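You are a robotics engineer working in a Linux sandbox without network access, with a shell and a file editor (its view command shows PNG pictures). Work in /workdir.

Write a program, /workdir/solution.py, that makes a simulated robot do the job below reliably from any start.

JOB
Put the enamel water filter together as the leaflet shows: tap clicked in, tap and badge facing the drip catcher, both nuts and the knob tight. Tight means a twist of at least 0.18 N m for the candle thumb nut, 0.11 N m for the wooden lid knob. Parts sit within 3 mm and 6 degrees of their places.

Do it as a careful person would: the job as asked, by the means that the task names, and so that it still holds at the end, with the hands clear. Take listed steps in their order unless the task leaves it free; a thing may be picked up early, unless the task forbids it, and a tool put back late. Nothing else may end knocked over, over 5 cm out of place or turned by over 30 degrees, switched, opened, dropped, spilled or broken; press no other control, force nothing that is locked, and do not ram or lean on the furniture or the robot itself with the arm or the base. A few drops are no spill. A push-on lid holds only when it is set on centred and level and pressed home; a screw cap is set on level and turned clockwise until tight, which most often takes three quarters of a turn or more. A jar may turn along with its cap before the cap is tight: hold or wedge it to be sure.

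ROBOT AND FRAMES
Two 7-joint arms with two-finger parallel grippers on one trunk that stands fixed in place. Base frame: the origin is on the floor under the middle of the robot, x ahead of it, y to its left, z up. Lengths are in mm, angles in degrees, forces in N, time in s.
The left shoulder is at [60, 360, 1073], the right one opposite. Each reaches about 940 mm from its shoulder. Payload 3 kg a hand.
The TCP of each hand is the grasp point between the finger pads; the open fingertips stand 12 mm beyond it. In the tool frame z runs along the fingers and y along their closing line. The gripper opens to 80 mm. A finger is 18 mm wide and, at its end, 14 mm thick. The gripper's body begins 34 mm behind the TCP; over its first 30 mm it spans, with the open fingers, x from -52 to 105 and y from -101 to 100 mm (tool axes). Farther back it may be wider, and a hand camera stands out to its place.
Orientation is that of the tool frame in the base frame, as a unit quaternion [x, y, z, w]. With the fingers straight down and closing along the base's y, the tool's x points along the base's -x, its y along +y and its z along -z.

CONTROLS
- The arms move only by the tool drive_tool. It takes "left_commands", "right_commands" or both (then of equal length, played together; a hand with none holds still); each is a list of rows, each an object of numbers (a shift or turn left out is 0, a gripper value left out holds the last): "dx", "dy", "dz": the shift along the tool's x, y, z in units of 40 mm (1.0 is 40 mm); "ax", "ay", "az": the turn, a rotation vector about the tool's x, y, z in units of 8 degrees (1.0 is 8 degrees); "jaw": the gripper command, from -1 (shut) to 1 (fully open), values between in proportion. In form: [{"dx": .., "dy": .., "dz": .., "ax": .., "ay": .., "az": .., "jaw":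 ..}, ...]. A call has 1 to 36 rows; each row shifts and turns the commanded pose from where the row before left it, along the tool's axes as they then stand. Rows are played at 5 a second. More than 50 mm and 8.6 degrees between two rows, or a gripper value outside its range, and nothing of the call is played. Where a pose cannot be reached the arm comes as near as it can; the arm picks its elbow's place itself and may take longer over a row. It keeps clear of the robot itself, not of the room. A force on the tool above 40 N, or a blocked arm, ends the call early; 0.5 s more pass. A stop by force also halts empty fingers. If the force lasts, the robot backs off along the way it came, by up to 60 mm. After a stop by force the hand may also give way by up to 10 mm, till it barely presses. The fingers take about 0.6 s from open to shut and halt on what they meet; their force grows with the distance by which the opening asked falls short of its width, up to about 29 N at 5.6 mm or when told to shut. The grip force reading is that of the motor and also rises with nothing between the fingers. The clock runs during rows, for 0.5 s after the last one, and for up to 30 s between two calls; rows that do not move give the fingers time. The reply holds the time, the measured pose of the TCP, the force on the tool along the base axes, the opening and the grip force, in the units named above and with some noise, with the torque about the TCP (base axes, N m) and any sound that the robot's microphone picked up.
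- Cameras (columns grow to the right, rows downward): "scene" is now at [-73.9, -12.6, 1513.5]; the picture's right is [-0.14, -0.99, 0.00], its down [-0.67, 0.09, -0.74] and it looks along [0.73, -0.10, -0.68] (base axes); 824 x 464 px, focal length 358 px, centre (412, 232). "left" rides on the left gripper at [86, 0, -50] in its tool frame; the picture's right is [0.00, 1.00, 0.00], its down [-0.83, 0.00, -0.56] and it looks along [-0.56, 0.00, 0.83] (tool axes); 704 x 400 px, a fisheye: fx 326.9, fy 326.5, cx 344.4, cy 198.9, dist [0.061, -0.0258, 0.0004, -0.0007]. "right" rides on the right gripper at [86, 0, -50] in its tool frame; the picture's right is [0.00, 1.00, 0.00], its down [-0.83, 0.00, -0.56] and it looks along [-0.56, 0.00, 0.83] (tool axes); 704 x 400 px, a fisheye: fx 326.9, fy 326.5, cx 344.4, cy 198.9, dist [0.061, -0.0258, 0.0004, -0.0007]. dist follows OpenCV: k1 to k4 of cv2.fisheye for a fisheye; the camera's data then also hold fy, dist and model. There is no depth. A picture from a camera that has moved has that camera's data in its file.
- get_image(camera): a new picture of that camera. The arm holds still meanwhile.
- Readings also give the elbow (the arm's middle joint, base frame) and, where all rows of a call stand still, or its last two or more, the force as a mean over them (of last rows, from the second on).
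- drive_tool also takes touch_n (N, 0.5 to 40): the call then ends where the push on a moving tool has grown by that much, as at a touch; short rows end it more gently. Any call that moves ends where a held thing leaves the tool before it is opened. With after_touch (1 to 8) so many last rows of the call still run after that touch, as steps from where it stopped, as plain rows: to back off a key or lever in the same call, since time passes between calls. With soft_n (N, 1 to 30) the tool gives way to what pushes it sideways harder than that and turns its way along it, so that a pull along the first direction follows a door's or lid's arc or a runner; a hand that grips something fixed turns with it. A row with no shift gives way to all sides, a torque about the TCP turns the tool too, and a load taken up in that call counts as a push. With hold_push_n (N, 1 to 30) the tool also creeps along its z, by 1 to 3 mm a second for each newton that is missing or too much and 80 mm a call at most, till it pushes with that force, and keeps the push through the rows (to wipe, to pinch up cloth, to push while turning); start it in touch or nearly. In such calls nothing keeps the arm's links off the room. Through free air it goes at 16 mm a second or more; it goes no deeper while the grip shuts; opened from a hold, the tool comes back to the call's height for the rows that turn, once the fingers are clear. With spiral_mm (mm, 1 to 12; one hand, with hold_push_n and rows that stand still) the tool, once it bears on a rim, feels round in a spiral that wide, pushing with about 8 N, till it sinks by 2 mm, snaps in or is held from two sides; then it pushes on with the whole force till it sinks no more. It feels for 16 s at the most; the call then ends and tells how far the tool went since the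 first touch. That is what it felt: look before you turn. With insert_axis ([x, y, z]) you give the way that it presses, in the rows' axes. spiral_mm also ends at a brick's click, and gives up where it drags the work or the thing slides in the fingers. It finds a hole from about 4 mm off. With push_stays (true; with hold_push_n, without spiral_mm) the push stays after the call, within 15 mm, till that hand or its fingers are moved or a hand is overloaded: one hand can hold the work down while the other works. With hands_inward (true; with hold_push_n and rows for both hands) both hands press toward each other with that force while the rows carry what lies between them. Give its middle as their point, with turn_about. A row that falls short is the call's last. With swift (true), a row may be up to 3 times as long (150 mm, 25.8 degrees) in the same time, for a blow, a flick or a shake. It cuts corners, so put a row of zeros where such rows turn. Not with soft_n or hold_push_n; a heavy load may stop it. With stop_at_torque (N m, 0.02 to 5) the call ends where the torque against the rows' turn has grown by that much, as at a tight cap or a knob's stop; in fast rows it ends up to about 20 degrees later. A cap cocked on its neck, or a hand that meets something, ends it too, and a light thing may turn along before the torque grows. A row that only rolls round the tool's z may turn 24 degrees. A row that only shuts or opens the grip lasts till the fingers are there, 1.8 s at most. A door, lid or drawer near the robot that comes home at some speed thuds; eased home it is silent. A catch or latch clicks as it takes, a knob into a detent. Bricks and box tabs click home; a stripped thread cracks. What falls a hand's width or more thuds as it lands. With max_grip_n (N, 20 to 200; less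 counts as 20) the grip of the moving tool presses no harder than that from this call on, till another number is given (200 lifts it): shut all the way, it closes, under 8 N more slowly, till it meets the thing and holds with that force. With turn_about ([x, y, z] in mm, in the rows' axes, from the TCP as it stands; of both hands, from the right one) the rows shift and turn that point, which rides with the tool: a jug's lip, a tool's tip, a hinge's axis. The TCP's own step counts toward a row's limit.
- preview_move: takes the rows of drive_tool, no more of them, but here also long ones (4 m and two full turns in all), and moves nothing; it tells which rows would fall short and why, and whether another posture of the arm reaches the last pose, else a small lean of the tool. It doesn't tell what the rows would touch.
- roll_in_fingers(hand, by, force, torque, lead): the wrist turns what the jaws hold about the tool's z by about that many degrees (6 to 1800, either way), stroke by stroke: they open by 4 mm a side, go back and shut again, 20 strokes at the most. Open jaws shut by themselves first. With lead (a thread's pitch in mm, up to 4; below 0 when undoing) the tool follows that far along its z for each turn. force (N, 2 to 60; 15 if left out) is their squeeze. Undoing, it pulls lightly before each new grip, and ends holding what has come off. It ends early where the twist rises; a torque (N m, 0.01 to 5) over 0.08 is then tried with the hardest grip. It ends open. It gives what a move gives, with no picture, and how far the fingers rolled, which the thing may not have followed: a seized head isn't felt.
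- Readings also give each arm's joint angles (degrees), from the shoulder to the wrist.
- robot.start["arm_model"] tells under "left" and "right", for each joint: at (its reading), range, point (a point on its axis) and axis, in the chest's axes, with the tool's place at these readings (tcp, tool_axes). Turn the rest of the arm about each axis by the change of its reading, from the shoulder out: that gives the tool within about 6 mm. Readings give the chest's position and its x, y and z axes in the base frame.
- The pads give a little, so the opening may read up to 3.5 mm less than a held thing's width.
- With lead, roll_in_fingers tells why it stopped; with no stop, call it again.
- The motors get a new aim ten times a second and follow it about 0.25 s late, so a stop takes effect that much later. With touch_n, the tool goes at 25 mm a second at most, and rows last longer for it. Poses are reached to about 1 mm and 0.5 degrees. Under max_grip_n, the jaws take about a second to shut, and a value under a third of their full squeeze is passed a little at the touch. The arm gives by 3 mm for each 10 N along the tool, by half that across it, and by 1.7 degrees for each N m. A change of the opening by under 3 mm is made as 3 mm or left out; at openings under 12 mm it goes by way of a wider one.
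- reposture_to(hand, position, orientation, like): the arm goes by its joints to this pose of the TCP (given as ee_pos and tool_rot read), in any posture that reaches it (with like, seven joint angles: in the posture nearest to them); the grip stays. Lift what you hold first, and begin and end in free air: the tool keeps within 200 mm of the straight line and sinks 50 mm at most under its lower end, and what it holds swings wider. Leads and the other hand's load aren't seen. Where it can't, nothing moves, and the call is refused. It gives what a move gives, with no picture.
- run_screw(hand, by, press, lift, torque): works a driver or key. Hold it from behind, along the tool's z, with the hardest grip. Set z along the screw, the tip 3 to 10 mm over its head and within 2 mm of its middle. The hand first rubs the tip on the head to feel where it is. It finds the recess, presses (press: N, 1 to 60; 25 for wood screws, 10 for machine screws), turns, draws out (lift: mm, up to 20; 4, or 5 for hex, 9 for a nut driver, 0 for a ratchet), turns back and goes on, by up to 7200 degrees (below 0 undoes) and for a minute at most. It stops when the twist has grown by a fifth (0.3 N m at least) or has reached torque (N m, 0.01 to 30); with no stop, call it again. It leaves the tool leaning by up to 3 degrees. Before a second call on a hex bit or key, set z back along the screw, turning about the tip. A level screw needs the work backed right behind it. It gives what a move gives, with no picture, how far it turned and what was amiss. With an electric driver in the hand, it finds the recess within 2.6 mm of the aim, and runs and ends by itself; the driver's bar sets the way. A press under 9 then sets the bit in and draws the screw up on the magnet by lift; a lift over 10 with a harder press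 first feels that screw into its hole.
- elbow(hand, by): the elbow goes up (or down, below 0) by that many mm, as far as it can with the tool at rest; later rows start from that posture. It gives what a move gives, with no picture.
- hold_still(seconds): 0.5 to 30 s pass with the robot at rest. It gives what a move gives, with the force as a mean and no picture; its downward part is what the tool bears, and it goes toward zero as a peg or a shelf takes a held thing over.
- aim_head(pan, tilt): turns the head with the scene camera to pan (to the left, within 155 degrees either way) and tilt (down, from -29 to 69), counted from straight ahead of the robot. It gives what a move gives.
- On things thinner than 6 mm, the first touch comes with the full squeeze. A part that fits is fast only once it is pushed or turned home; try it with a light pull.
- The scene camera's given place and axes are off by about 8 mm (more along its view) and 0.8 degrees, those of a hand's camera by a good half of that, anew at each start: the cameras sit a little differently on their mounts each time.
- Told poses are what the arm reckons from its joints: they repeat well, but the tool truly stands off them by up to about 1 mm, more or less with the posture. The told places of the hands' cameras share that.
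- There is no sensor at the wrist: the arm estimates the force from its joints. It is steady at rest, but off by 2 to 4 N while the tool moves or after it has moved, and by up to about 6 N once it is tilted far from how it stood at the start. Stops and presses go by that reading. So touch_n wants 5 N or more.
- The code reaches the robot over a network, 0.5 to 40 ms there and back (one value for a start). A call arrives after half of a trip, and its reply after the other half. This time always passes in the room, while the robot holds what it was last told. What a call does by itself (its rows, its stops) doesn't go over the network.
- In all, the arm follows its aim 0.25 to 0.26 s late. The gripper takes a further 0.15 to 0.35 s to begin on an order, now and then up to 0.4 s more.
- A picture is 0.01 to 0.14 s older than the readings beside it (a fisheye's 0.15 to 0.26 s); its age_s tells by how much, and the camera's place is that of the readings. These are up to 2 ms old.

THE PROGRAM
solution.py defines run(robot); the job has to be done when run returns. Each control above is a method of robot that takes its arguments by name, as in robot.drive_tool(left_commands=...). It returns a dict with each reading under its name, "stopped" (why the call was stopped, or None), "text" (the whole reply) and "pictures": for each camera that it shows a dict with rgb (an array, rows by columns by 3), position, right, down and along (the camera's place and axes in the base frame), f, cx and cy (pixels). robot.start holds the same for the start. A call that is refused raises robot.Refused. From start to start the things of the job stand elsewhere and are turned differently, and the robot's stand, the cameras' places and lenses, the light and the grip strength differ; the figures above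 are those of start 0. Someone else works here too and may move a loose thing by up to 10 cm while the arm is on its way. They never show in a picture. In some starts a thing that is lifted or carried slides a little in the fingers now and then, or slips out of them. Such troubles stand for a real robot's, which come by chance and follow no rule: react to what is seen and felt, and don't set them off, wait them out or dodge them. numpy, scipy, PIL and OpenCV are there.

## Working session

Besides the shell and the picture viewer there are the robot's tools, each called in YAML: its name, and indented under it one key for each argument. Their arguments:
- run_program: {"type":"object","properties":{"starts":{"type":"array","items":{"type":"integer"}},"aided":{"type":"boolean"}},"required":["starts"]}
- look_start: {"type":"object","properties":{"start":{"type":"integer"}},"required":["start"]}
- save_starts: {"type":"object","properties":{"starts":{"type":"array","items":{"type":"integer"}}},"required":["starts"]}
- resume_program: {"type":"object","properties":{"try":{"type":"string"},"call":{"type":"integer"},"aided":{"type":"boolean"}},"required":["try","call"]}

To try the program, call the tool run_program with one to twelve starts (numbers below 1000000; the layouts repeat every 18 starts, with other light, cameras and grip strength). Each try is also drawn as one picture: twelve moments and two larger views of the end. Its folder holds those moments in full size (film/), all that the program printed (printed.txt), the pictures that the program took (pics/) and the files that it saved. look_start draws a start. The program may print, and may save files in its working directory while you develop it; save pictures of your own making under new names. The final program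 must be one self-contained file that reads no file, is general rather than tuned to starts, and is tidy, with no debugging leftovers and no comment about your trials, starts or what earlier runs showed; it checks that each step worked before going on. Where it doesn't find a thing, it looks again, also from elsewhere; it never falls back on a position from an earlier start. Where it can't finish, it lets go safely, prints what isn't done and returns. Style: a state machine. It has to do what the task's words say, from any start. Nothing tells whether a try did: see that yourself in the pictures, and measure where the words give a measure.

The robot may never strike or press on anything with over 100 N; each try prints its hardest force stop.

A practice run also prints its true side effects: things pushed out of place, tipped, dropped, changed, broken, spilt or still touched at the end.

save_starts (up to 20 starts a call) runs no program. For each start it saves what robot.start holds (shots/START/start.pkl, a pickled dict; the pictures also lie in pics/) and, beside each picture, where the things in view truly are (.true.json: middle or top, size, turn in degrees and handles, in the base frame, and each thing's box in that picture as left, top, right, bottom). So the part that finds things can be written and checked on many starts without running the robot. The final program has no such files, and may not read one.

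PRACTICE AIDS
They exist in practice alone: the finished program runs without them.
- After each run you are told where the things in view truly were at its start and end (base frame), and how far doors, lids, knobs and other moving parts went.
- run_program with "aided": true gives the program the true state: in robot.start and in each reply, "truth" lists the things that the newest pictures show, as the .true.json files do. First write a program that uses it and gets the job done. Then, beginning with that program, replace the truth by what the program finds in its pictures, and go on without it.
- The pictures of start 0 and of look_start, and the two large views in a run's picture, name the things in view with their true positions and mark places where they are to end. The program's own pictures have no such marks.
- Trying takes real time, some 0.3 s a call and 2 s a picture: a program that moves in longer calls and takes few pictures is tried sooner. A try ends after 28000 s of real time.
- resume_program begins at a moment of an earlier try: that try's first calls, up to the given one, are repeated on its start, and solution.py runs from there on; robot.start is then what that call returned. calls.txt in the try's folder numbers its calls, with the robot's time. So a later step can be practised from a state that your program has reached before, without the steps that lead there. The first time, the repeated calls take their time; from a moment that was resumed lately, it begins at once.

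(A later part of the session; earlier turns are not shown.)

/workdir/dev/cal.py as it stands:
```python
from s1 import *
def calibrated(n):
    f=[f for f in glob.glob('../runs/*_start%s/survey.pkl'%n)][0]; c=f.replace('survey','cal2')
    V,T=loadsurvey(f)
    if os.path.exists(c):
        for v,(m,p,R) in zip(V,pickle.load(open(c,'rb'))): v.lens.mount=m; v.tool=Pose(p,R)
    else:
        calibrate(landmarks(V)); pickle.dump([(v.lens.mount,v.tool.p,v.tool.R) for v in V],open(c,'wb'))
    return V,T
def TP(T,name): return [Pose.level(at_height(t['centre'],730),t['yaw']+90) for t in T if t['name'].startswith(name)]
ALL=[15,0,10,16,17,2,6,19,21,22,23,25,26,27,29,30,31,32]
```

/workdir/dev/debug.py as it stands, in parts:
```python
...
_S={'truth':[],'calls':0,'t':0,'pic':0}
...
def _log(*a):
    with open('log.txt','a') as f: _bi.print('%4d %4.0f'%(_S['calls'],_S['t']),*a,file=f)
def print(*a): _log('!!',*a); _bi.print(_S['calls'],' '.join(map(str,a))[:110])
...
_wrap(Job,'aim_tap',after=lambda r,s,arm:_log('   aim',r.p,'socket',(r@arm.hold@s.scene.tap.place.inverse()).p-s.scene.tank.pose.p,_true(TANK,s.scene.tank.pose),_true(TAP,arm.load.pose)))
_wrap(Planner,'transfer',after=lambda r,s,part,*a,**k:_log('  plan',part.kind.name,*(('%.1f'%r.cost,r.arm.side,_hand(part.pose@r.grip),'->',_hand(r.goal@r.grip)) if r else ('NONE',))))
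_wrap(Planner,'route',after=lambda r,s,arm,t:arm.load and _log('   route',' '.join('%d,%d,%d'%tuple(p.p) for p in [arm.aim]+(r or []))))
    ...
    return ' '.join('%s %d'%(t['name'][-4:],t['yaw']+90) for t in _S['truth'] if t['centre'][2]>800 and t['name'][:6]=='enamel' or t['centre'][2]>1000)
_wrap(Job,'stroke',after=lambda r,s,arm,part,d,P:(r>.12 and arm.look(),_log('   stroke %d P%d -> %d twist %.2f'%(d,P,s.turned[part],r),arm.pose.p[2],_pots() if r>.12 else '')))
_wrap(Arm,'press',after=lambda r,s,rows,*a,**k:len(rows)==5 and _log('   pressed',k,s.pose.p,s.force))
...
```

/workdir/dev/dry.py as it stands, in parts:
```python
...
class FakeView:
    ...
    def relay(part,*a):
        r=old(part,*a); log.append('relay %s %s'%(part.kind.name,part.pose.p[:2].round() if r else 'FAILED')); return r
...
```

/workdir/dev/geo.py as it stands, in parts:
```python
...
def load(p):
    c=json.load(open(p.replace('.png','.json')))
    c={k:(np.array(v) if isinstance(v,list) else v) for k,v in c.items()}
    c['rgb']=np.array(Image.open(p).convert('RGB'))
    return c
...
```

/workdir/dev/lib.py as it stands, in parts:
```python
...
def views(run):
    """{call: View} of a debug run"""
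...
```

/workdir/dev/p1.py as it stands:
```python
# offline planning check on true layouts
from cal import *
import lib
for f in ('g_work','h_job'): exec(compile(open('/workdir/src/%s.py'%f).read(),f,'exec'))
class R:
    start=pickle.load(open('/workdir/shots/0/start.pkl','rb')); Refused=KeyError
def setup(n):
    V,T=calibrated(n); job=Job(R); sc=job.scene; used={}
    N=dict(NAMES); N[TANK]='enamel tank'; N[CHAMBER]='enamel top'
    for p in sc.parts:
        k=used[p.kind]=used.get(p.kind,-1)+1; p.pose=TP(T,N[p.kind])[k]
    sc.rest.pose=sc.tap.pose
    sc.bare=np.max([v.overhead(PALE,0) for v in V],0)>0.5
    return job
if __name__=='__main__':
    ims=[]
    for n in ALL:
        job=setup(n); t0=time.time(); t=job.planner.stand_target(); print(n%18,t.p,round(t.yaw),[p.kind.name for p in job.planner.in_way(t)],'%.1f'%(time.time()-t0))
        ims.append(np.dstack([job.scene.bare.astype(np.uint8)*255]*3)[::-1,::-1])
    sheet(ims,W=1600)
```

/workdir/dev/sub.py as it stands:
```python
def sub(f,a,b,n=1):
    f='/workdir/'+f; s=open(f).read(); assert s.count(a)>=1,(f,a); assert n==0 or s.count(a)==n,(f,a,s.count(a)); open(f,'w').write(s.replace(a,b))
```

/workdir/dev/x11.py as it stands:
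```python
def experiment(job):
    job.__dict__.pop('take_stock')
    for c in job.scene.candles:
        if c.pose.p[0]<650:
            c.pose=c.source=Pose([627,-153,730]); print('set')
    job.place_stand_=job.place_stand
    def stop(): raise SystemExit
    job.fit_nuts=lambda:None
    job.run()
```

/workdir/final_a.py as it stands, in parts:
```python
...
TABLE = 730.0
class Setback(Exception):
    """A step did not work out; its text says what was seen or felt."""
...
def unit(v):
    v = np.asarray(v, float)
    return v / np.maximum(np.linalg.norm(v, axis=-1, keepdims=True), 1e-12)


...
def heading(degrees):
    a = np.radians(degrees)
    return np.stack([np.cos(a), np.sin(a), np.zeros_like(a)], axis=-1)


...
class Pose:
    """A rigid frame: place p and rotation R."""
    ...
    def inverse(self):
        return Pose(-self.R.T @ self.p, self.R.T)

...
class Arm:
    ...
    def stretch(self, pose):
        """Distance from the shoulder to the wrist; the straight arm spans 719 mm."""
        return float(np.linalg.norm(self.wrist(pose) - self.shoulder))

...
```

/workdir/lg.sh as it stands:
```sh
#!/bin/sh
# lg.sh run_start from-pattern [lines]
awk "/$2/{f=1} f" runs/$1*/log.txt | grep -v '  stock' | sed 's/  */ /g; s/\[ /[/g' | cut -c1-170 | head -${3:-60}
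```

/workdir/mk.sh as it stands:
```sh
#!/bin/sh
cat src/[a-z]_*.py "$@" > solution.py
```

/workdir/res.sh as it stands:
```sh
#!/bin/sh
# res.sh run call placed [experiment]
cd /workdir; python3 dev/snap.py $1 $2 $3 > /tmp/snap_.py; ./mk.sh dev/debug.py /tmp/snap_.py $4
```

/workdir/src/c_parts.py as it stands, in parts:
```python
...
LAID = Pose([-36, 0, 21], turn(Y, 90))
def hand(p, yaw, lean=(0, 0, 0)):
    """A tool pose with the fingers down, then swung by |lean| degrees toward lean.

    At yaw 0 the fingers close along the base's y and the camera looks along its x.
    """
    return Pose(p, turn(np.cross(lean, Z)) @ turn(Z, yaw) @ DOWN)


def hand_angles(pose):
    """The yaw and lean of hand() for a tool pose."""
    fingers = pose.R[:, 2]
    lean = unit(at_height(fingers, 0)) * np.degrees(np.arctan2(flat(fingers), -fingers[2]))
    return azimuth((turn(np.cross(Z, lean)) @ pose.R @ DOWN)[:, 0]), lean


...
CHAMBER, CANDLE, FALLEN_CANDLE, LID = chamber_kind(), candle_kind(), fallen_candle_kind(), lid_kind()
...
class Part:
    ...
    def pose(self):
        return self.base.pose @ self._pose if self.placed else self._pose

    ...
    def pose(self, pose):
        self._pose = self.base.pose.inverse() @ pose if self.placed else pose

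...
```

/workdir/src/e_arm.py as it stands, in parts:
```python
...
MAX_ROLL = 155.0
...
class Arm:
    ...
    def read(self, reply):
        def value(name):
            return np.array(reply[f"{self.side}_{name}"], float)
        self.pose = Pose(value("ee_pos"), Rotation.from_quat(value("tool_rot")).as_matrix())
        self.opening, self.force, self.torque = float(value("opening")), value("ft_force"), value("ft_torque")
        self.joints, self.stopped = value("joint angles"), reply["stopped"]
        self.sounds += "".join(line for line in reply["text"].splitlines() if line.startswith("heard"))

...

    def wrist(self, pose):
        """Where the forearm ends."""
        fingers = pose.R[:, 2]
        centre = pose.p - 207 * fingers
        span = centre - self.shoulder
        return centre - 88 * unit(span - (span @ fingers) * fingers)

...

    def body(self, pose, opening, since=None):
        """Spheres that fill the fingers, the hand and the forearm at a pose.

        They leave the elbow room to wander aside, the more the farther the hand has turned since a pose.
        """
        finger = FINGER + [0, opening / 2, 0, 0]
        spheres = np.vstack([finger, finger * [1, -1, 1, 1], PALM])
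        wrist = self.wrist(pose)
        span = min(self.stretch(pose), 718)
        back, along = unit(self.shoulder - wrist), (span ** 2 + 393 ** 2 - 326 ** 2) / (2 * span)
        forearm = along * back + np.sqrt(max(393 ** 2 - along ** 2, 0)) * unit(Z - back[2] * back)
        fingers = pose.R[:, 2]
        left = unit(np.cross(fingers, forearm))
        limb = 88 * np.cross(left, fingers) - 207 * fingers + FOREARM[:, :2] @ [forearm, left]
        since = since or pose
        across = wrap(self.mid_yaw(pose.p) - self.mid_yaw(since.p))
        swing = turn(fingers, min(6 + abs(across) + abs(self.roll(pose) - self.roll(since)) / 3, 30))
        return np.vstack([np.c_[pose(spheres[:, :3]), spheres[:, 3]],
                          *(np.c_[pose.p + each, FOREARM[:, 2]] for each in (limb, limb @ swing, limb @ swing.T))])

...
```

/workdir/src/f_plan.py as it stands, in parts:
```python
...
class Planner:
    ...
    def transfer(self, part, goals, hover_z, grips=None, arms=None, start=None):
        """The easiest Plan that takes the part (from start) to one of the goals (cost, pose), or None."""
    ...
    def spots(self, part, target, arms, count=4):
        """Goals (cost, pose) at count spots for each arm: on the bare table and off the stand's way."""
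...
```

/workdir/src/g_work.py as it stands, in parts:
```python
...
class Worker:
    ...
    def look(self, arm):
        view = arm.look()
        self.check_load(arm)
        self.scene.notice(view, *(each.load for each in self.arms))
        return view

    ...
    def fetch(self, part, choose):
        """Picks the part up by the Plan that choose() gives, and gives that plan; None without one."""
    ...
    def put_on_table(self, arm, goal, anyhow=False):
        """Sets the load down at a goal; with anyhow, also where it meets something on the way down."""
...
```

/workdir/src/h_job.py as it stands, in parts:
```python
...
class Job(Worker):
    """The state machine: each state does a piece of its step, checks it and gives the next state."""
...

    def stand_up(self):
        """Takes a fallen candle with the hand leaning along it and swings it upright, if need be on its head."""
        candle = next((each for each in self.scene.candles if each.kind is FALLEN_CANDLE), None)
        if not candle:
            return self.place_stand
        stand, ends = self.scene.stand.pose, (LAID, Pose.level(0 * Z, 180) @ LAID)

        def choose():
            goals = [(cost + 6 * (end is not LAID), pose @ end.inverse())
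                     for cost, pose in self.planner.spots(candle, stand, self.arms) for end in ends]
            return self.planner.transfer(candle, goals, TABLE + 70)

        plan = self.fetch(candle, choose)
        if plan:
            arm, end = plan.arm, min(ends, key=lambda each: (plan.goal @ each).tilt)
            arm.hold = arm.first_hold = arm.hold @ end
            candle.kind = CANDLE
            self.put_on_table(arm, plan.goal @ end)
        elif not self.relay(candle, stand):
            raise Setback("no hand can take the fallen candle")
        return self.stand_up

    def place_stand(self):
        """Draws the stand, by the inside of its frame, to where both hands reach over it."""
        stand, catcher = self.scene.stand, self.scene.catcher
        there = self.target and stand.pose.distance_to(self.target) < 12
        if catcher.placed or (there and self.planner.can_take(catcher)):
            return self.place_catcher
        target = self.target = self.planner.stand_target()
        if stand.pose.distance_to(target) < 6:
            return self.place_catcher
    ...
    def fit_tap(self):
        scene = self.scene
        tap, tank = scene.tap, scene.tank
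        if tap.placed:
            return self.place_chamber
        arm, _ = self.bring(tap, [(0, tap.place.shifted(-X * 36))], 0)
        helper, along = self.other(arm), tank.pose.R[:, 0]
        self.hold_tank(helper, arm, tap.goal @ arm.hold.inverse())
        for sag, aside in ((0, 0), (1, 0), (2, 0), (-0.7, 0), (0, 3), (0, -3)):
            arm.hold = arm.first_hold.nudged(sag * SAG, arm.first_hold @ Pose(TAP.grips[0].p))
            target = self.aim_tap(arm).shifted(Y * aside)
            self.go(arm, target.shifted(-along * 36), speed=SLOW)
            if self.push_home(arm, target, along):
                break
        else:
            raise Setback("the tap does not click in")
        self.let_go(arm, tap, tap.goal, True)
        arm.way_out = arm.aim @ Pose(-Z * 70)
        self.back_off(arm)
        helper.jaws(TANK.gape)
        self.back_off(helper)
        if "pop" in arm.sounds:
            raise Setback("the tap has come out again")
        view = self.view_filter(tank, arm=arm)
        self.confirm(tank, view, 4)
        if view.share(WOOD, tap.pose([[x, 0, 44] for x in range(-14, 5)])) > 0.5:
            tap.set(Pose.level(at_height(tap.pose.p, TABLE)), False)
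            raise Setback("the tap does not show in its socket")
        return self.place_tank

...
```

resume_program:
  try: "065_start2021"
  call: 560

```text
start 2021: the program ran to its end; ended at 919 s after 2 calls; force stops 0; side effects: wf candle1 is still touched; picture: runs/066_start2021/film.png
truly, at the start (base frame, mm): oak filter stand middle [776.0, 90.0, 767.0], turned -90.0 degrees; drip catcher middle [608.0, 270.0, 741.0], turned 20.0 degrees; enamel tank middle [803.0, 307.0, 790.0], turned -92.0 degrees; enamel top chamber middle [889.0, -171.0, 790.0], turned -21.0 degrees; candle seal middle [651.0, -84.0, 735.0], turned -33.0 degrees; filter candle middle [582.0, -45.0, 766.0], turned -119.0 degrees; candle seal middle [583.0, 157.0, 735.0], turned 59.0 degrees; filter candle middle [628.0, -154.0, 766.0], turned -41.0 degrees; enamel lid middle [801.0, 549.0, 755.0], turned -135.0 degrees; push-in tap middle [624.0, 451.0, 772.0], turned -92.0 degrees; candle thumb nut middle [728.0, -194.0, 737.0], turned 9.0 degrees; candle thumb nut middle [617.0, -340.0, 737.0], turned -172.0 degrees; wooden lid knob middle [691.0, -311.0, 741.0], turned 60.0 degrees; tap rest middle [616.0, 451.0, 742.0], turned -92.0 degrees
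truly, at the end (base frame, mm): oak filter stand middle [665.0, -6.0, 767.0], turned -89.0 degrees; drip catcher middle [561.0, -8.0, 755.0], turned -89.0 degrees; enamel tank middle [708.0, -5.0, 856.0], turned -89.0 degrees; enamel top chamber middle [709.0, -4.0, 966.0], turned -88.0 degrees; filter candle middle [794.0, -385.0, 766.0], turned -89.0 degrees; filter candle middle [611.0, 205.0, 839.0], turned -158.0 degrees; enamel lid middle [801.0, 549.0, 755.0], turned -135.0 degrees; push-in tap middle [590.0, -7.0, 837.0], turned -89.0 degrees; candle thumb nut middle [617.0, -340.0, 737.0], turned -172.0 degrees; wooden lid knob middle [691.0, -311.0, 741.0], turned 60.0 degrees; tap rest middle [616.0, 451.0, 742.0], turned -92.0 degrees
0 [559.  153.  912.9] (np.float64(38.92774235734529), array([32.8, 26.5,  0. ])) [  45.8   41.1   11.1   86.1  1
0 0.0 660.7182097616146 -51.766453001010916 -51.86483644501908
right hand would fall short: row 5, 6, 7 (row 5: joint 6 at its end (1 is at the shoulder); short by 20.0 mm and 0.0 degrees; another posture of the arm reaches the last pose)
time: 919.0
left_ee_pos: [579.7, 500.3, 1090.7]
left_tool_rot: [-0.001, 1.0, 0.003, 0.003]
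left_ft_force: [-1.6, -1.0, -1.9]
left_ft_torque: [0.07, -0.26, 0.11]
left_opening: 79.6
left_gripper_force: 0.1
left_joint angles: [-6.3, -2.6, -8.6, 118.7, -0.7, 63.5, -14.5]
left_elbow: [125.1, 379.9, 1392.1]
right_ee_pos: [611.1, 205.9, 861.6]
right_tool_rot: [-0.311, 0.88, 0.12, 0.338]
right_ft_force: [-0.6, 1.8, -3.4]
right_ft_torque: [-0.35, 0.02, -0.12]
right_opening: 44.9
right_gripper_force: 38.2
right_joint angles: [45.5, 70.8, 11.2, 36.4, 152.6, -33.3, -156.1]
right_elbow: [276.0, -117.0, 1100.8]
right hand out of reach, approached as far as the arm can: row 5 (row 5: joint 6 at its end (1 is at the shoulder); short by 20.0 mm and 0.0 degrees)
right joints allow a turn about the tool's z of: [270.0, -70.0]
chest position: [-0.1, 0.0, 1073.1]
chest axes: [[1.0, 0.0001, 0.0], [-0.0001, 1.0, 0.0], [0.0, 0.0, 1.0]]
head pan, tilt: [8.7, 46.3]
```

```bash
cd /workdir/dev; cat > j6.py <<'EOF'
from p1 import *
import glob
job=Job(R); A={a.side:a for a in job.arms}
def bend(self,pose):
    wrist=self.wrist(pose); span=min(self.stretch(pose),718)
    back, along = unit(self.shoulder - wrist), (span ** 2 + 393 ** 2 - 326 ** 2) / (2 * span)
    forearm = along * back + np.sqrt(max(393 ** 2 - along ** 2, 0)) * unit(Z - back[2] * back)
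    f=pose.R[:,2]
    return np.degrees(np.arctan2(forearm@unit(wrist-(pose.p-207*f)),-forearm@f))
rows=[]
for fn in glob.glob('../runs/0[56]*/views.pkl'):
    f=open(fn,'rb')
    while True:
        try: v=pickle.load(f)
        except EOFError: break
        p=Pose(v['p'],v['R']); a=A[v['side']]
        rows.append((bend(a,p),v['joints'][5],v['joints'][4],np.linalg.norm(hand_angles(p)[1]),a.stretch(p),*p.p))
r=np.array(rows); print(len(r),np.percentile(r[:,0]-r[:,1],[0,1,10,50,90,99,100]))
print(r[np.argsort(r[:,0])][:400:12].round())
a=A['right']
for p in ([559,153,913],[650,246,823]): print(bend(a,hand(p,39,42*heading(39))))
for x in (600,700,800,850,900,950,1000): print(x,[(round(bend(a,h)),round(a.stretch(h))) for l in (0,20,35,50) for h in [hand([x,-360,750],0,l*X)]])
EOF
python3 j6.py
```

```text
5882 [-5.33  7.87 10.91 12.14 12.28 12.46 18.02]
[[  -4.  -16.   11.   35.  459.  686. -456.  832.]
 [  10.    0.   42.   20.  382.  582.  283.  833.]
 [  13.    4.   44.   20.  390.  591.  346.  832.]
 [  14.    4.   41.   20.  404.  603.  414.  833.]
 [  16.    4.   26.   20.  430.  632.  329.  834.]
 [  17.   11.  -53.   21.  456.  555.   50.  789.]
 [  19.    7.    8.   20.  452.  627. -154.  858.]
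 [  19.    7.    4.   20.  454.  627. -153.  857.]
 [  21.   11.   34.   22.  505.  556.  -50.  804.]
 [  22.   13.  -38.   20.  442.  615.  239.  814.]
 [  25.   12.   -8.   20.  415.  531.   64.  882.]
 [  26.   14.   23.   20.  442.  530.    9.  884.]
 [  27.   32.   80.   42.  464.  627. -153.  823.]
 [  28.   16.   -2.   20.  451.  628. -154.  928.]
 [  28.   18.   28.   20.  517.  715.  334.  835.]
 [  29.   17.   23.   20.  438.  534.   34.  883.]
 [  29.   17.   19.   20.  449.  531.    7.  884.]
 [  30.   19.  -31.   35.  698.  899. -517.  748.]
 [  30.   21.  -35.   20.  441.  534.   31.  885.]
 [  31.   19.   20.   20.  455.  533.    5.  883.]
 [  31.   19.    2.    0.  468.  579.  210.  746.]
 [  32.   19.   -2.    0.  469.  580.  210.  746.]
 [  32.   20.    6.    0.  477.  596. -474.  743.]
 [  33.   22.  -26.   20.  574.  772.  421.  829.]
 [  33.   21.   -2.    0.  484.  617. -341.  746.]
 [  33.   21.    4.    0.  485.  596. -510.  743.]
 [  34.   22.   21.   20.  465.  536.   -1.  884.]
 [  34.   22.   -5.    0.  488.  608. -241.  746.]
 [  35.   22.    0.    0.  452.  559.  174.  781.]
 [  35.   25.   23.    0.  457.  578. -222.  778.]
 [  35.   23.   -9.    0.  501.  598. -160.  744.]
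 [  35.   23.    7.    0.  429.  565. -454.  807.]
 [  36.   22.   -0.   20.  501.  534.  -64.  885.]
 [  36.   24.   -7.    0.  415.  558.  331.  815.]]
2.5118313355508204
14.241991953859168
600 [(32, 467), (0, 418), (-24, 404), (-46, 414)]
700 [(44, 564), (12, 512), (-11, 493), (-32, 497)]
800 [(59, 662), (26, 608), (3, 586), (-18, 585)]
850 [(73, 712), (34, 656), (11, 633), (-10, 630)]
900 [(78, 761), (47, 705), (20, 680), (0, 676)]
950 [(79, 810), (55, 753), (36, 728), (16, 722)]
1000 [(79, 860), (56, 802), (37, 776), (18, 769)]
```

```bash
cd /workdir; python3 - <<'EOF'
import sys
sys.path.insert(0,'/workdir/dev')
from sub import sub
f='src/e_arm.py'
a=open(f).read(); i=a.index('    def wrist(self'); j=a.index('    def body(')
a=a[:i]+'''    def limb(self, pose):
        """The arm at a pose with its elbow up.

        Gives the distance from the shoulder to the wrist (the straight arm spans 719 mm), the way
        from the wrist to the elbow and roughly the angle at the wrist, which may flip over near 10 degrees.
        """
        fingers = pose.R[:, 2]
        back = self.shoulder - pose.p + 207 * fingers
        offset = unit(back - (back @ fingers) * fingers)
        back -= 88 * offset
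        stretch = float(np.linalg.norm(back))
        back, span = back / stretch, min(stretch, 718)
        along = (span ** 2 + 393 ** 2 - 326 ** 2) / (2 * span)
        forearm = along * back + np.sqrt(max(393 ** 2 - along ** 2, 0)) * unit(Z - back[2] * back)
        return stretch, forearm, np.degrees(np.arctan2(forearm @ offset, -forearm @ fingers))

    def strain(self, pose, reserve=0.0):
        """How near a pose is to the ends of the arm's range, less a reserve: 0 well within, inf beyond."""
        stretch, _, bend = self.limb(pose)
        if not 336 + reserve < stretch < 708 - reserve or bend < reserve - 10:
            return np.inf
        roll = abs(self.roll(pose))
        if roll > MAX_ROLL - reserve:
            return np.inf
        excess = np.maximum([stretch - 670, 450 - stretch, roll - 110, 22 - bend], 0)
        return float(np.sum(excess / [15, 30, 30, 4]))

'''+a[j:]
open(f,'w').write(a)
sub(f,'''        wrist = self.wrist(pose)
        span = min(self.stretch(pose), 718)
        back, along = unit(self.shoulder - wrist), (span ** 2 + 393 ** 2 - 326 ** 2) / (2 * span)
        forearm = along * back + np.sqrt(max(393 ** 2 - along ** 2, 0)) * unit(Z - back[2] * back)
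        fingers = pose.R[:, 2]
''','''        fingers, forearm = pose.R[:, 2], self.limb(pose)[1]
''')
f='src/h_job.py'
a=open(f).read(); i=a.index('    def stand_up(self'); j=a.index('    def place_stand(')
a=a[:i]+'''    def stand_up(self):
        """Takes a fallen candle with the hand leaning along it and swings it upright.

        One that is awkward to take is first laid where its upper end points at the robot.
        """
        candle = next((each for each in self.scene.candles if each.kind is FALLEN_CANDLE), None)
        if not candle:
            return self.place_stand
        stand = self.scene.stand.pose

        def choose(start=None):
            goals = [(cost, pose @ LAID.inverse()) for cost, pose in self.planner.spots(candle, stand, self.arms)]
            return self.planner.transfer(candle, goals, TABLE + 70, start=start)

        plan = self.fetch(candle, choose)
        if plan:
            plan.arm.hold = plan.arm.first_hold = plan.arm.hold @ LAID
            candle.kind, candle.source = CANDLE, plan.goal @ LAID
            self.put_on_table(plan.arm, candle.source)
        elif not self.relay(candle, stand, lambda pose: abs(pose.yaw) > 140 and choose(pose)):
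            raise Setback("no hand can take the fallen candle")
        return self.stand_up

'''+a[j:]
open(f,'w').write(a)
EOF
grep -n "stretch(\|\.wrist(" src/*.py dev/dry.py dev/debug.py; ./res.sh 063_start2021 511 -s1 dev/x11.py
```

```text
src/b_view.py:69:    def _stretch(self, angle):
src/b_view.py:77:        return self.centre + self.focal * q[..., :2] * (angle * self._stretch(angle) / r)[..., None]
src/b_view.py:83:            angle = r / self._stretch(angle)
```

resume_program:
  try: "063_start2021"
  call: 511
  aided: true

```text
start 2021: the program ran to its end; ended at 1245 s after 186 calls; force stops 0; side effects: none; picture: runs/067_start2021/film.png
truly, at the start (base frame, mm): oak filter stand middle [776.0, 90.0, 767.0], turned -90.0 degrees; drip catcher middle [608.0, 270.0, 741.0], turned 20.0 degrees; enamel tank middle [803.0, 307.0, 790.0], turned -92.0 degrees; enamel top chamber middle [889.0, -171.0, 790.0], turned -21.0 degrees; candle seal middle [651.0, -84.0, 735.0], turned -33.0 degrees; filter candle middle [582.0, -45.0, 766.0], turned -119.0 degrees; candle seal middle [583.0, 157.0, 735.0], turned 59.0 degrees; filter candle middle [628.0, -154.0, 766.0], turned -41.0 degrees; enamel lid middle [801.0, 549.0, 755.0], turned -135.0 degrees; push-in tap middle [624.0, 451.0, 772.0], turned -92.0 degrees; candle thumb nut middle [728.0, -194.0, 737.0], turned 9.0 degrees; candle thumb nut middle [617.0, -340.0, 737.0], turned -172.0 degrees; wooden lid knob middle [691.0, -311.0, 741.0], turned 60.0 degrees; tap rest middle [616.0, 451.0, 742.0], turned -92.0 degrees
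truly, at the end (base frame, mm): oak filter stand middle [665.0, -6.0, 767.0], turned -89.0 degrees; drip catcher middle [561.0, -8.0, 755.0], turned -89.0 degrees; enamel tank middle [708.0, -5.0, 856.0], turned -89.0 degrees; enamel top chamber middle [709.0, -4.0, 966.0], turned -88.0 degrees; filter candle middle [794.0, -385.0, 766.0], turned -89.0 degrees; filter candle middle [600.0, -95.0, 765.0], turned 9.0 degrees; enamel lid middle [801.0, 549.0, 755.0], turned -135.0 degrees; push-in tap middle [590.0, -7.0, 837.0], turned -89.0 degrees; candle thumb nut middle [728.0, -194.0, 737.0], turned 9.0 degrees; candle thumb nut middle [617.0, -340.0, 737.0], turned -172.0 degrees; wooden lid knob middle [691.0, -311.0, 741.0], turned 60.0 degrees; tap rest middle [616.0, 451.0, 742.0], turned -92.0 degrees
0 set
31 stand_up: no hand can take the fallen candle
61 stand_up: no hand can take the fallen candle
92 stand_up: no hand can take the fallen candle
122 stand_up: no hand can take the fallen candle
154 stand_up: no hand can take the fallen candle
184 stand_up: no hand can take the fallen candle
185 Not done: lid, filter candle, fallen candle, lid knob, thumb nut, thumb nut
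```

```bash
cd /workdir; ./lg.sh 067 'stand_up' 36
```

```text
 31 881 == stand_up
 31 881 plan fallen candle NONE
 31 881 plan fallen candle 16.2 left [597. -73. 765.] yaw -80 lean 31 -> [650. 246. 788.] yaw 54 lean 60
 31 881 plan fallen candle NONE
 31 881 plan fallen candle 11.4 right [597. -73. 765.] yaw 100 lean 48 -> [650. 246. 788.] yaw 24 lean 42
 31 881 plan fallen candle 9.8 right [597. -73. 765.] yaw 100 lean 48 -> [650. 246. 788.] yaw 24 lean 42
 31 881 plan fallen candle 11.2 right [597. -73. 765.] yaw -80 lean 31 -> [650. 246. 788.] yaw -171 lean 60
 31 881 plan fallen candle 9.3 left [597. -73. 765.] yaw 100 lean 48 -> [650. 246. 788.] yaw -111 lean 42
 31 881 plan fallen candle 14.5 left [597. -73. 765.] yaw -80 lean 31 -> [650. 246. 788.] yaw 54 lean 60
 31 881 plan fallen candle 16.4 left [597. -73. 765.] yaw -80 lean 31 -> [650. 246. 788.] yaw 54 lean 60
 31 881 plan fallen candle 16.9 left [597. -73. 765.] yaw -80 lean 31 -> [650. 246. 788.] yaw 54 lean 60
 31 881 plan fallen candle 15.6 left [597. -73. 765.] yaw -80 lean 31 -> [650. 246. 788.] yaw 54 lean 60
 31 881 plan fallen candle 12.5 right [597. -73. 765.] yaw 100 lean 48 -> [650. 246. 788.] yaw 24 lean 42
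 31 881 plan fallen candle 9.1 left [597. -73. 765.] yaw 100 lean 48 -> [650. 246. 788.] yaw -156 lean 42
 31 881 plan fallen candle 12.8 left [597. -73. 765.] yaw -80 lean 31 -> [650. 246. 788.] yaw 54 lean 60
 31 881 plan fallen candle 14.7 left [597. -73. 765.] yaw -80 lean 31 -> [650. 246. 788.] yaw 54 lean 60
 31 881 plan fallen candle 15.2 left [597. -73. 765.] yaw -80 lean 31 -> [650. 246. 788.] yaw 54 lean 60
 31 881 plan fallen candle 14.1 left [597. -73. 765.] yaw -80 lean 31 -> [650. 246. 788.] yaw 54 lean 60
 31 881 plan fallen candle 11.8 left [597. -73. 765.] yaw -80 lean 31 -> [650. 246. 788.] yaw 54 lean 60
 31 881 plan fallen candle 9.1 left [597. -73. 765.] yaw 100 lean 48 -> [650. 246. 788.] yaw -156 lean 42
 31 881 plan fallen candle 15.7 left [597. -73. 765.] yaw -80 lean 31 -> [650. 246. 788.] yaw 54 lean 60
 31 881 plan fallen candle NONE
 31 881 plan fallen candle NONE
 31 881 plan fallen candle NONE
 31 881 plan fallen candle 11.6 right [597. -73. 765.] yaw 100 lean 48 -> [650. 246. 788.] yaw 24 lean 42
 31 881 plan fallen candle 11.0 left [597. -73. 765.] yaw 100 lean 48 -> [650. 246. 788.] yaw -156 lean 42
 31 881 plan fallen candle 10.6 right [597. -73. 765.] yaw 100 lean 48 -> [650. 246. 788.] yaw 24 lean 42
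 31 881 plan fallen candle 10.4 left [597. -73. 765.] yaw -80 lean 31 -> [650. 246. 788.] yaw 54 lean 60
 31 881 plan fallen candle 9.1 left [597. -73. 765.] yaw 100 lean 48 -> [650. 246. 788.] yaw -156 lean 42
 31 881 plan fallen candle 9.1 left [597. -73. 765.] yaw 100 lean 48 -> [650. 246. 788.] yaw -156 lean 42
 31 881 plan fallen candle 11.1 left [597. -73. 765.] yaw 100 lean 48 -> [650. 246. 788.] yaw -111 lean 42
 31 881 plan fallen candle 18.4 right [597. -73. 765.] yaw -80 lean 31 -> [650. 246. 788.] yaw -171 lean 60
 31 881 plan fallen candle 16.9 right [597. -73. 765.] yaw 100 lean 40 -> [614. -222. 788.] yaw 159 lean 50
 31 881 plan fallen candle 17.0 right [597. -73. 765.] yaw -80 lean 31 -> [650. 246. 788.] yaw -171 lean 60
 31 881 plan fallen candle NONE
 31 881 plan fallen candle 17.2 right [597. -73. 765.] yaw -80 lean 31 -> [650. 246. 788.] yaw -171 lean 60
```

```bash
cd /workdir; tail -1 runs/067*/log.txt; python3 - <<'EOF'
import sys
sys.path.insert(0,'/workdir/dev')
from sub import sub
f='src/h_job.py'
sub(f,"elif not self.relay(candle, stand, lambda pose: abs(pose.yaw) > 140 and choose(pose)):","elif not self.relay(candle, stand, choose):")
sub(f,"One that is awkward to take is first laid where its upper end points at the robot.","One that is awkward to take is first laid down where that can be done.")
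sub('dev/debug.py',"after=lambda r,s,part,*a,**k:_log('  plan'","after=lambda r,s,part,*a,**k:k.get('start') or _log('  plan'")
EOF
./res.sh 063_start2021 511 -s1 dev/x11.py
```

```text
 185 1245 end; cpu 1063 s
```

resume_program:
  try: "063_start2021"
  call: 511
  aided: true

```text
start 2021: the program ran to its end; ended at 1144 s after 157 calls; force stops 0; side effects: none; picture: runs/068_start2021/film.png
truly, at the start (base frame, mm): oak filter stand middle [776.0, 90.0, 767.0], turned -90.0 degrees; drip catcher middle [608.0, 270.0, 741.0], turned 20.0 degrees; enamel tank middle [803.0, 307.0, 790.0], turned -92.0 degrees; enamel top chamber middle [889.0, -171.0, 790.0], turned -21.0 degrees; candle seal middle [651.0, -84.0, 735.0], turned -33.0 degrees; filter candle middle [582.0, -45.0, 766.0], turned -119.0 degrees; candle seal middle [583.0, 157.0, 735.0], turned 59.0 degrees; filter candle middle [628.0, -154.0, 766.0], turned -41.0 degrees; enamel lid middle [801.0, 549.0, 755.0], turned -135.0 degrees; push-in tap middle [624.0, 451.0, 772.0], turned -92.0 degrees; candle thumb nut middle [728.0, -194.0, 737.0], turned 9.0 degrees; candle thumb nut middle [617.0, -340.0, 737.0], turned -172.0 degrees; wooden lid knob middle [691.0, -311.0, 741.0], turned 60.0 degrees; tap rest middle [616.0, 451.0, 742.0], turned -92.0 degrees
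truly, at the end (base frame, mm): oak filter stand middle [665.0, -6.0, 767.0], turned -89.0 degrees; drip catcher middle [561.0, -8.0, 755.0], turned -89.0 degrees; enamel tank middle [708.0, -5.0, 856.0], turned -89.0 degrees; enamel top chamber middle [709.0, -4.0, 966.0], turned -88.0 degrees; filter candle middle [710.0, -44.0, 966.0], turned 3.0 degrees; candle seal middle [710.0, -43.0, 925.0], turned -15.0 degrees; filter candle middle [706.0, 35.0, 966.0], turned 113.0 degrees; enamel lid middle [801.0, 549.0, 755.0], turned -135.0 degrees; push-in tap middle [590.0, -7.0, 837.0], turned -89.0 degrees; candle thumb nut middle [728.0, -194.0, 737.0], turned 9.0 degrees; candle thumb nut middle [617.0, -340.0, 737.0], turned -172.0 degrees; wooden lid knob middle [691.0, -311.0, 741.0], turned 60.0 degrees; tap rest middle [616.0, 451.0, 742.0], turned -92.0 degrees
0 set
```

```bash
cd /workdir; ./lg.sh 068 'stand_up' 26; tail -1 runs/068*/log.txt
```

```text
 31 881 == stand_up
 31 881 plan fallen candle NONE
 31 881 plan fallen candle 11.1 right [603. -117. 765.] yaw -82 lean 40 -> [634. -230. 751.] yaw -21 lean 40
 37 920 see fallen candle 94/108 [599.6 -94.2 745.3] tilt 1.1 err [-0.2 0.5 1.8] yaw -0.5 tilt 90
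 45 933 route 603,-116,800 603,-246,800 603,-246,815 634,-229,815 634,-229,785
 49 941 hold fallen candle True 57/64 [0. -0. -1.6] [-0.3 -0.6 -0.2] err [1.4 0.1 2.3] yaw -3.1 tilt 91
 51 948 lowered to 2.1 above [633.5 -229.3 751.9] F [-0.6 1.1 1.4] open 44.9
 55 952 see fallen candle 94/108 [613.1 -221.2 730.8] err [0.1 0.8 1.3] yaw -0.5 tilt 90
 55 952 plan fallen candle 10.6 left [593. -213. 751.] yaw -22 lean 30 -> [614. -222. 788.] yaw 173 lean 60
 63 968 see fallen candle 87/104 [612.4 -221.9 730.2] err [-0.6 0.1 0.7] yaw -0.6 tilt 90
 67 975 search lid knob False {} [691.5 -310. 730. ] tilt 0.0 err [0.5 1. 0. ]
 67 975 see fallen candle 27/73 [613.8 -223. 730.3] err [0.8 -1. 0.8] yaw -1.1 tilt 90
 73 982 route 591,-213,785 613,-221,823
 76 990 hold filter candle True 48/49 [8.2 -0.1 -5.5] [-0.1 -9.4 0.2] err [0.2 0.2 -0.2] tilt 1
 78 998 lowered to 0.0 above [614.3 -222.4 788.2] F [-0.1 0.7 4.1] open 44.5
 82 1003 see filter candle 60/60 [613.5 -222.2 730.1] err [-0.5 -0.2 0.1]
 82 1003 == place_stand
 82 1003 == place_catcher
 82 1003 == place_tank
 82 1003 == fit_tap
 82 1003 == place_chamber
 82 1003 == place_seals
 82 1003 == place_candles
 82 1003 plan filter candle 10.6 left [613. -222. 798.] yaw -7 lean 20 -> [708. 35. 1006.] yaw -88 lean 20
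 87 1014 see filter candle 75/81 [613.9 -222.2 729.9] err [-0.1 -0.2 -0.1]
 91 1020 see filter candle 71/81 [613.7 -222.3 730.1] err [-0.3 -0.3 0.1]
 156 1144 end; cpu 166 s
```

```bash
cd /workdir; python3 - <<'EOF'
import sys
sys.path.insert(0,'/workdir/dev')
from sub import sub
sub('src/h_job.py',"((0, 0), (1, 0), (2, 0), (-0.7, 0), (0, 3), (0, -3))","((0, 0), (1, 0), (2, 0), (3, 0), (-0.7, 0), (0, 3), (0, -3))")
sub('dev/debug.py',"(r>.12 and arm.look(),","(r>.12 and _S['truth'] and arm.look(),")
EOF
cd dev; (python3 dry.py 0 > /tmp/d0.txt 2>&1 &  python3 dry.py 4 > /tmp/d1.txt 2>&1; wait); cut -c1-260 /tmp/d0.txt; cut -c1-60 /tmp/d1.txt; grep -a BAD /tmp/d1.txt
```

```text
15 0 OK  10.0 27s relay thumb nut [ 740. -276.]; relay candle seal [ 650. -276.]; relay candle seal [ 794. -438.]; relay drip catcher [596. 246.]
0 0 OK  -80.0 16s relay candle seal [650. 318.]; relay filter candle [ 668. -456.]
10 0 OK  -80.0 15s relay candle seal [ 704. -384.]; relay candle seal [ 776. -528.]; relay thumb nut [ 776. -510.]
16 0 OK  -50.0 15s relay thumb nut [650. 282.]; relay drip catcher [ 596. -492.]
17 0 OK  -30.0 18s relay lid knob [ 740. -438.]; relay thumb nut [ 650. -474.]; relay candle seal [632. 156.]
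2 0 OK  -40.0 23s relay thumb nut [650. 444.]; relay thumb nut [ 758. -330.]; relay candle seal [ 686. -258.]; relay filter candle [ 794. -420.]; relay lid knob [ 722. -294.]
6 0 OK  -40.0 16s relay lid knob [ 776. -474.]
1 0 OK  20.0 20s relay thumb nut [ 668. -474.]; relay candle seal [668. 228.]; relay lid knob [ 794. -330.]
3 0 OK  -30.0 9s 
4 0 OK  -110.0 12s relay thumb nut [ 722. -294.]; relay thumb nut [ 722. -330.]
5 0 OK  -10.0 25s relay filter candle [ 794. -384.]; relay candle seal [ 632. -438.]; relay candle seal [ 632. -258.]; relay thumb nut [ 794. -366.]
7 0 OK  20.0 30s relay thumb nut [ 776. -420.]; relay filter candle [ 632. -186.]; relay thumb nut [614. 210.]
8 0 OK  -50.0 15s relay lid knob [ 650. -492.]; relay candle seal [632. 444.]
9 0 OK  -40.0 19s relay candle seal [ 704. -348.]; relay candle seal [ 776. -474.]; relay thumb nut [ 722. -366.]
11 0 OK  -40.0 15s relay candle seal [632. 462.]; relay candle seal [ 668. -222.]
12 0 OK  -10.0 30s relay thumb nut [ 704. -420.]; relay candle seal [ 758. -258.]; relay thumb nut [ 632. -204.]; relay drip catcher [614. 264.]; relay filter candle [ 758. -222.]
13 0 OK  -60.0 12s relay thumb nut [ 632. -276.]
14 0 OK  -30.0 11s 
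15 4 OK  10.0 25s mover thumb nut [576. 151.]->[555. 125.]; 
0 4 OK  -80.0 17s relay candle seal [650. 318.]; mover stand
10 4 OK  -90.0 26s relay candle seal [ 704. -384.]; relay ca
16 4 OK  -50.0 16s mover thumb nut [ 624. -104.]->[ 592. -12
17 4 OK  -30.0 19s relay lid knob [ 740. -438.]; relay thumb
2 4 OK  -40.0 24s mover thumb nut [591. 131.]->[617. 212.]; 
6 4 OK  -40.0 28s relay lid knob [ 776. -474.]; mover tank [
1 4 OK  20.0 20s mover thumb nut [585.  23.]->[582.  77.]; r
3 4 OK  -30.0 11s mover stand [749. -21.]->[803.   3.]; move
4 4 OK  -110.0 14s relay thumb nut [ 722. -294.]; mover stan
5 4 OK  -10.0 26s relay filter candle [ 794. -384.]; relay c
7 4 OK  20.0 37s relay thumb nut [ 776. -420.]; mover stand 
8 4 OK  -50.0 15s relay lid knob [ 650. -492.]; relay candle
9 4 OK  -40.0 20s mover candle seal [586.  -8.]->[558. -55.]
11 4 OK  -40.0 17s relay candle seal [632. 462.]; mover cand
12 4 OK  -10.0 34s relay thumb nut [ 704. -420.]; relay cand
13 4 OK  -60.0 13s mover thumb nut [575. -86.]->[ 572. -117.
14 4 OK  -30.0 11s mover tank [833. 204.]->[815. 269.]; move
```

```bash
cd /workdir; ./mk.sh dev/debug.py
```

```text
(no output)
```

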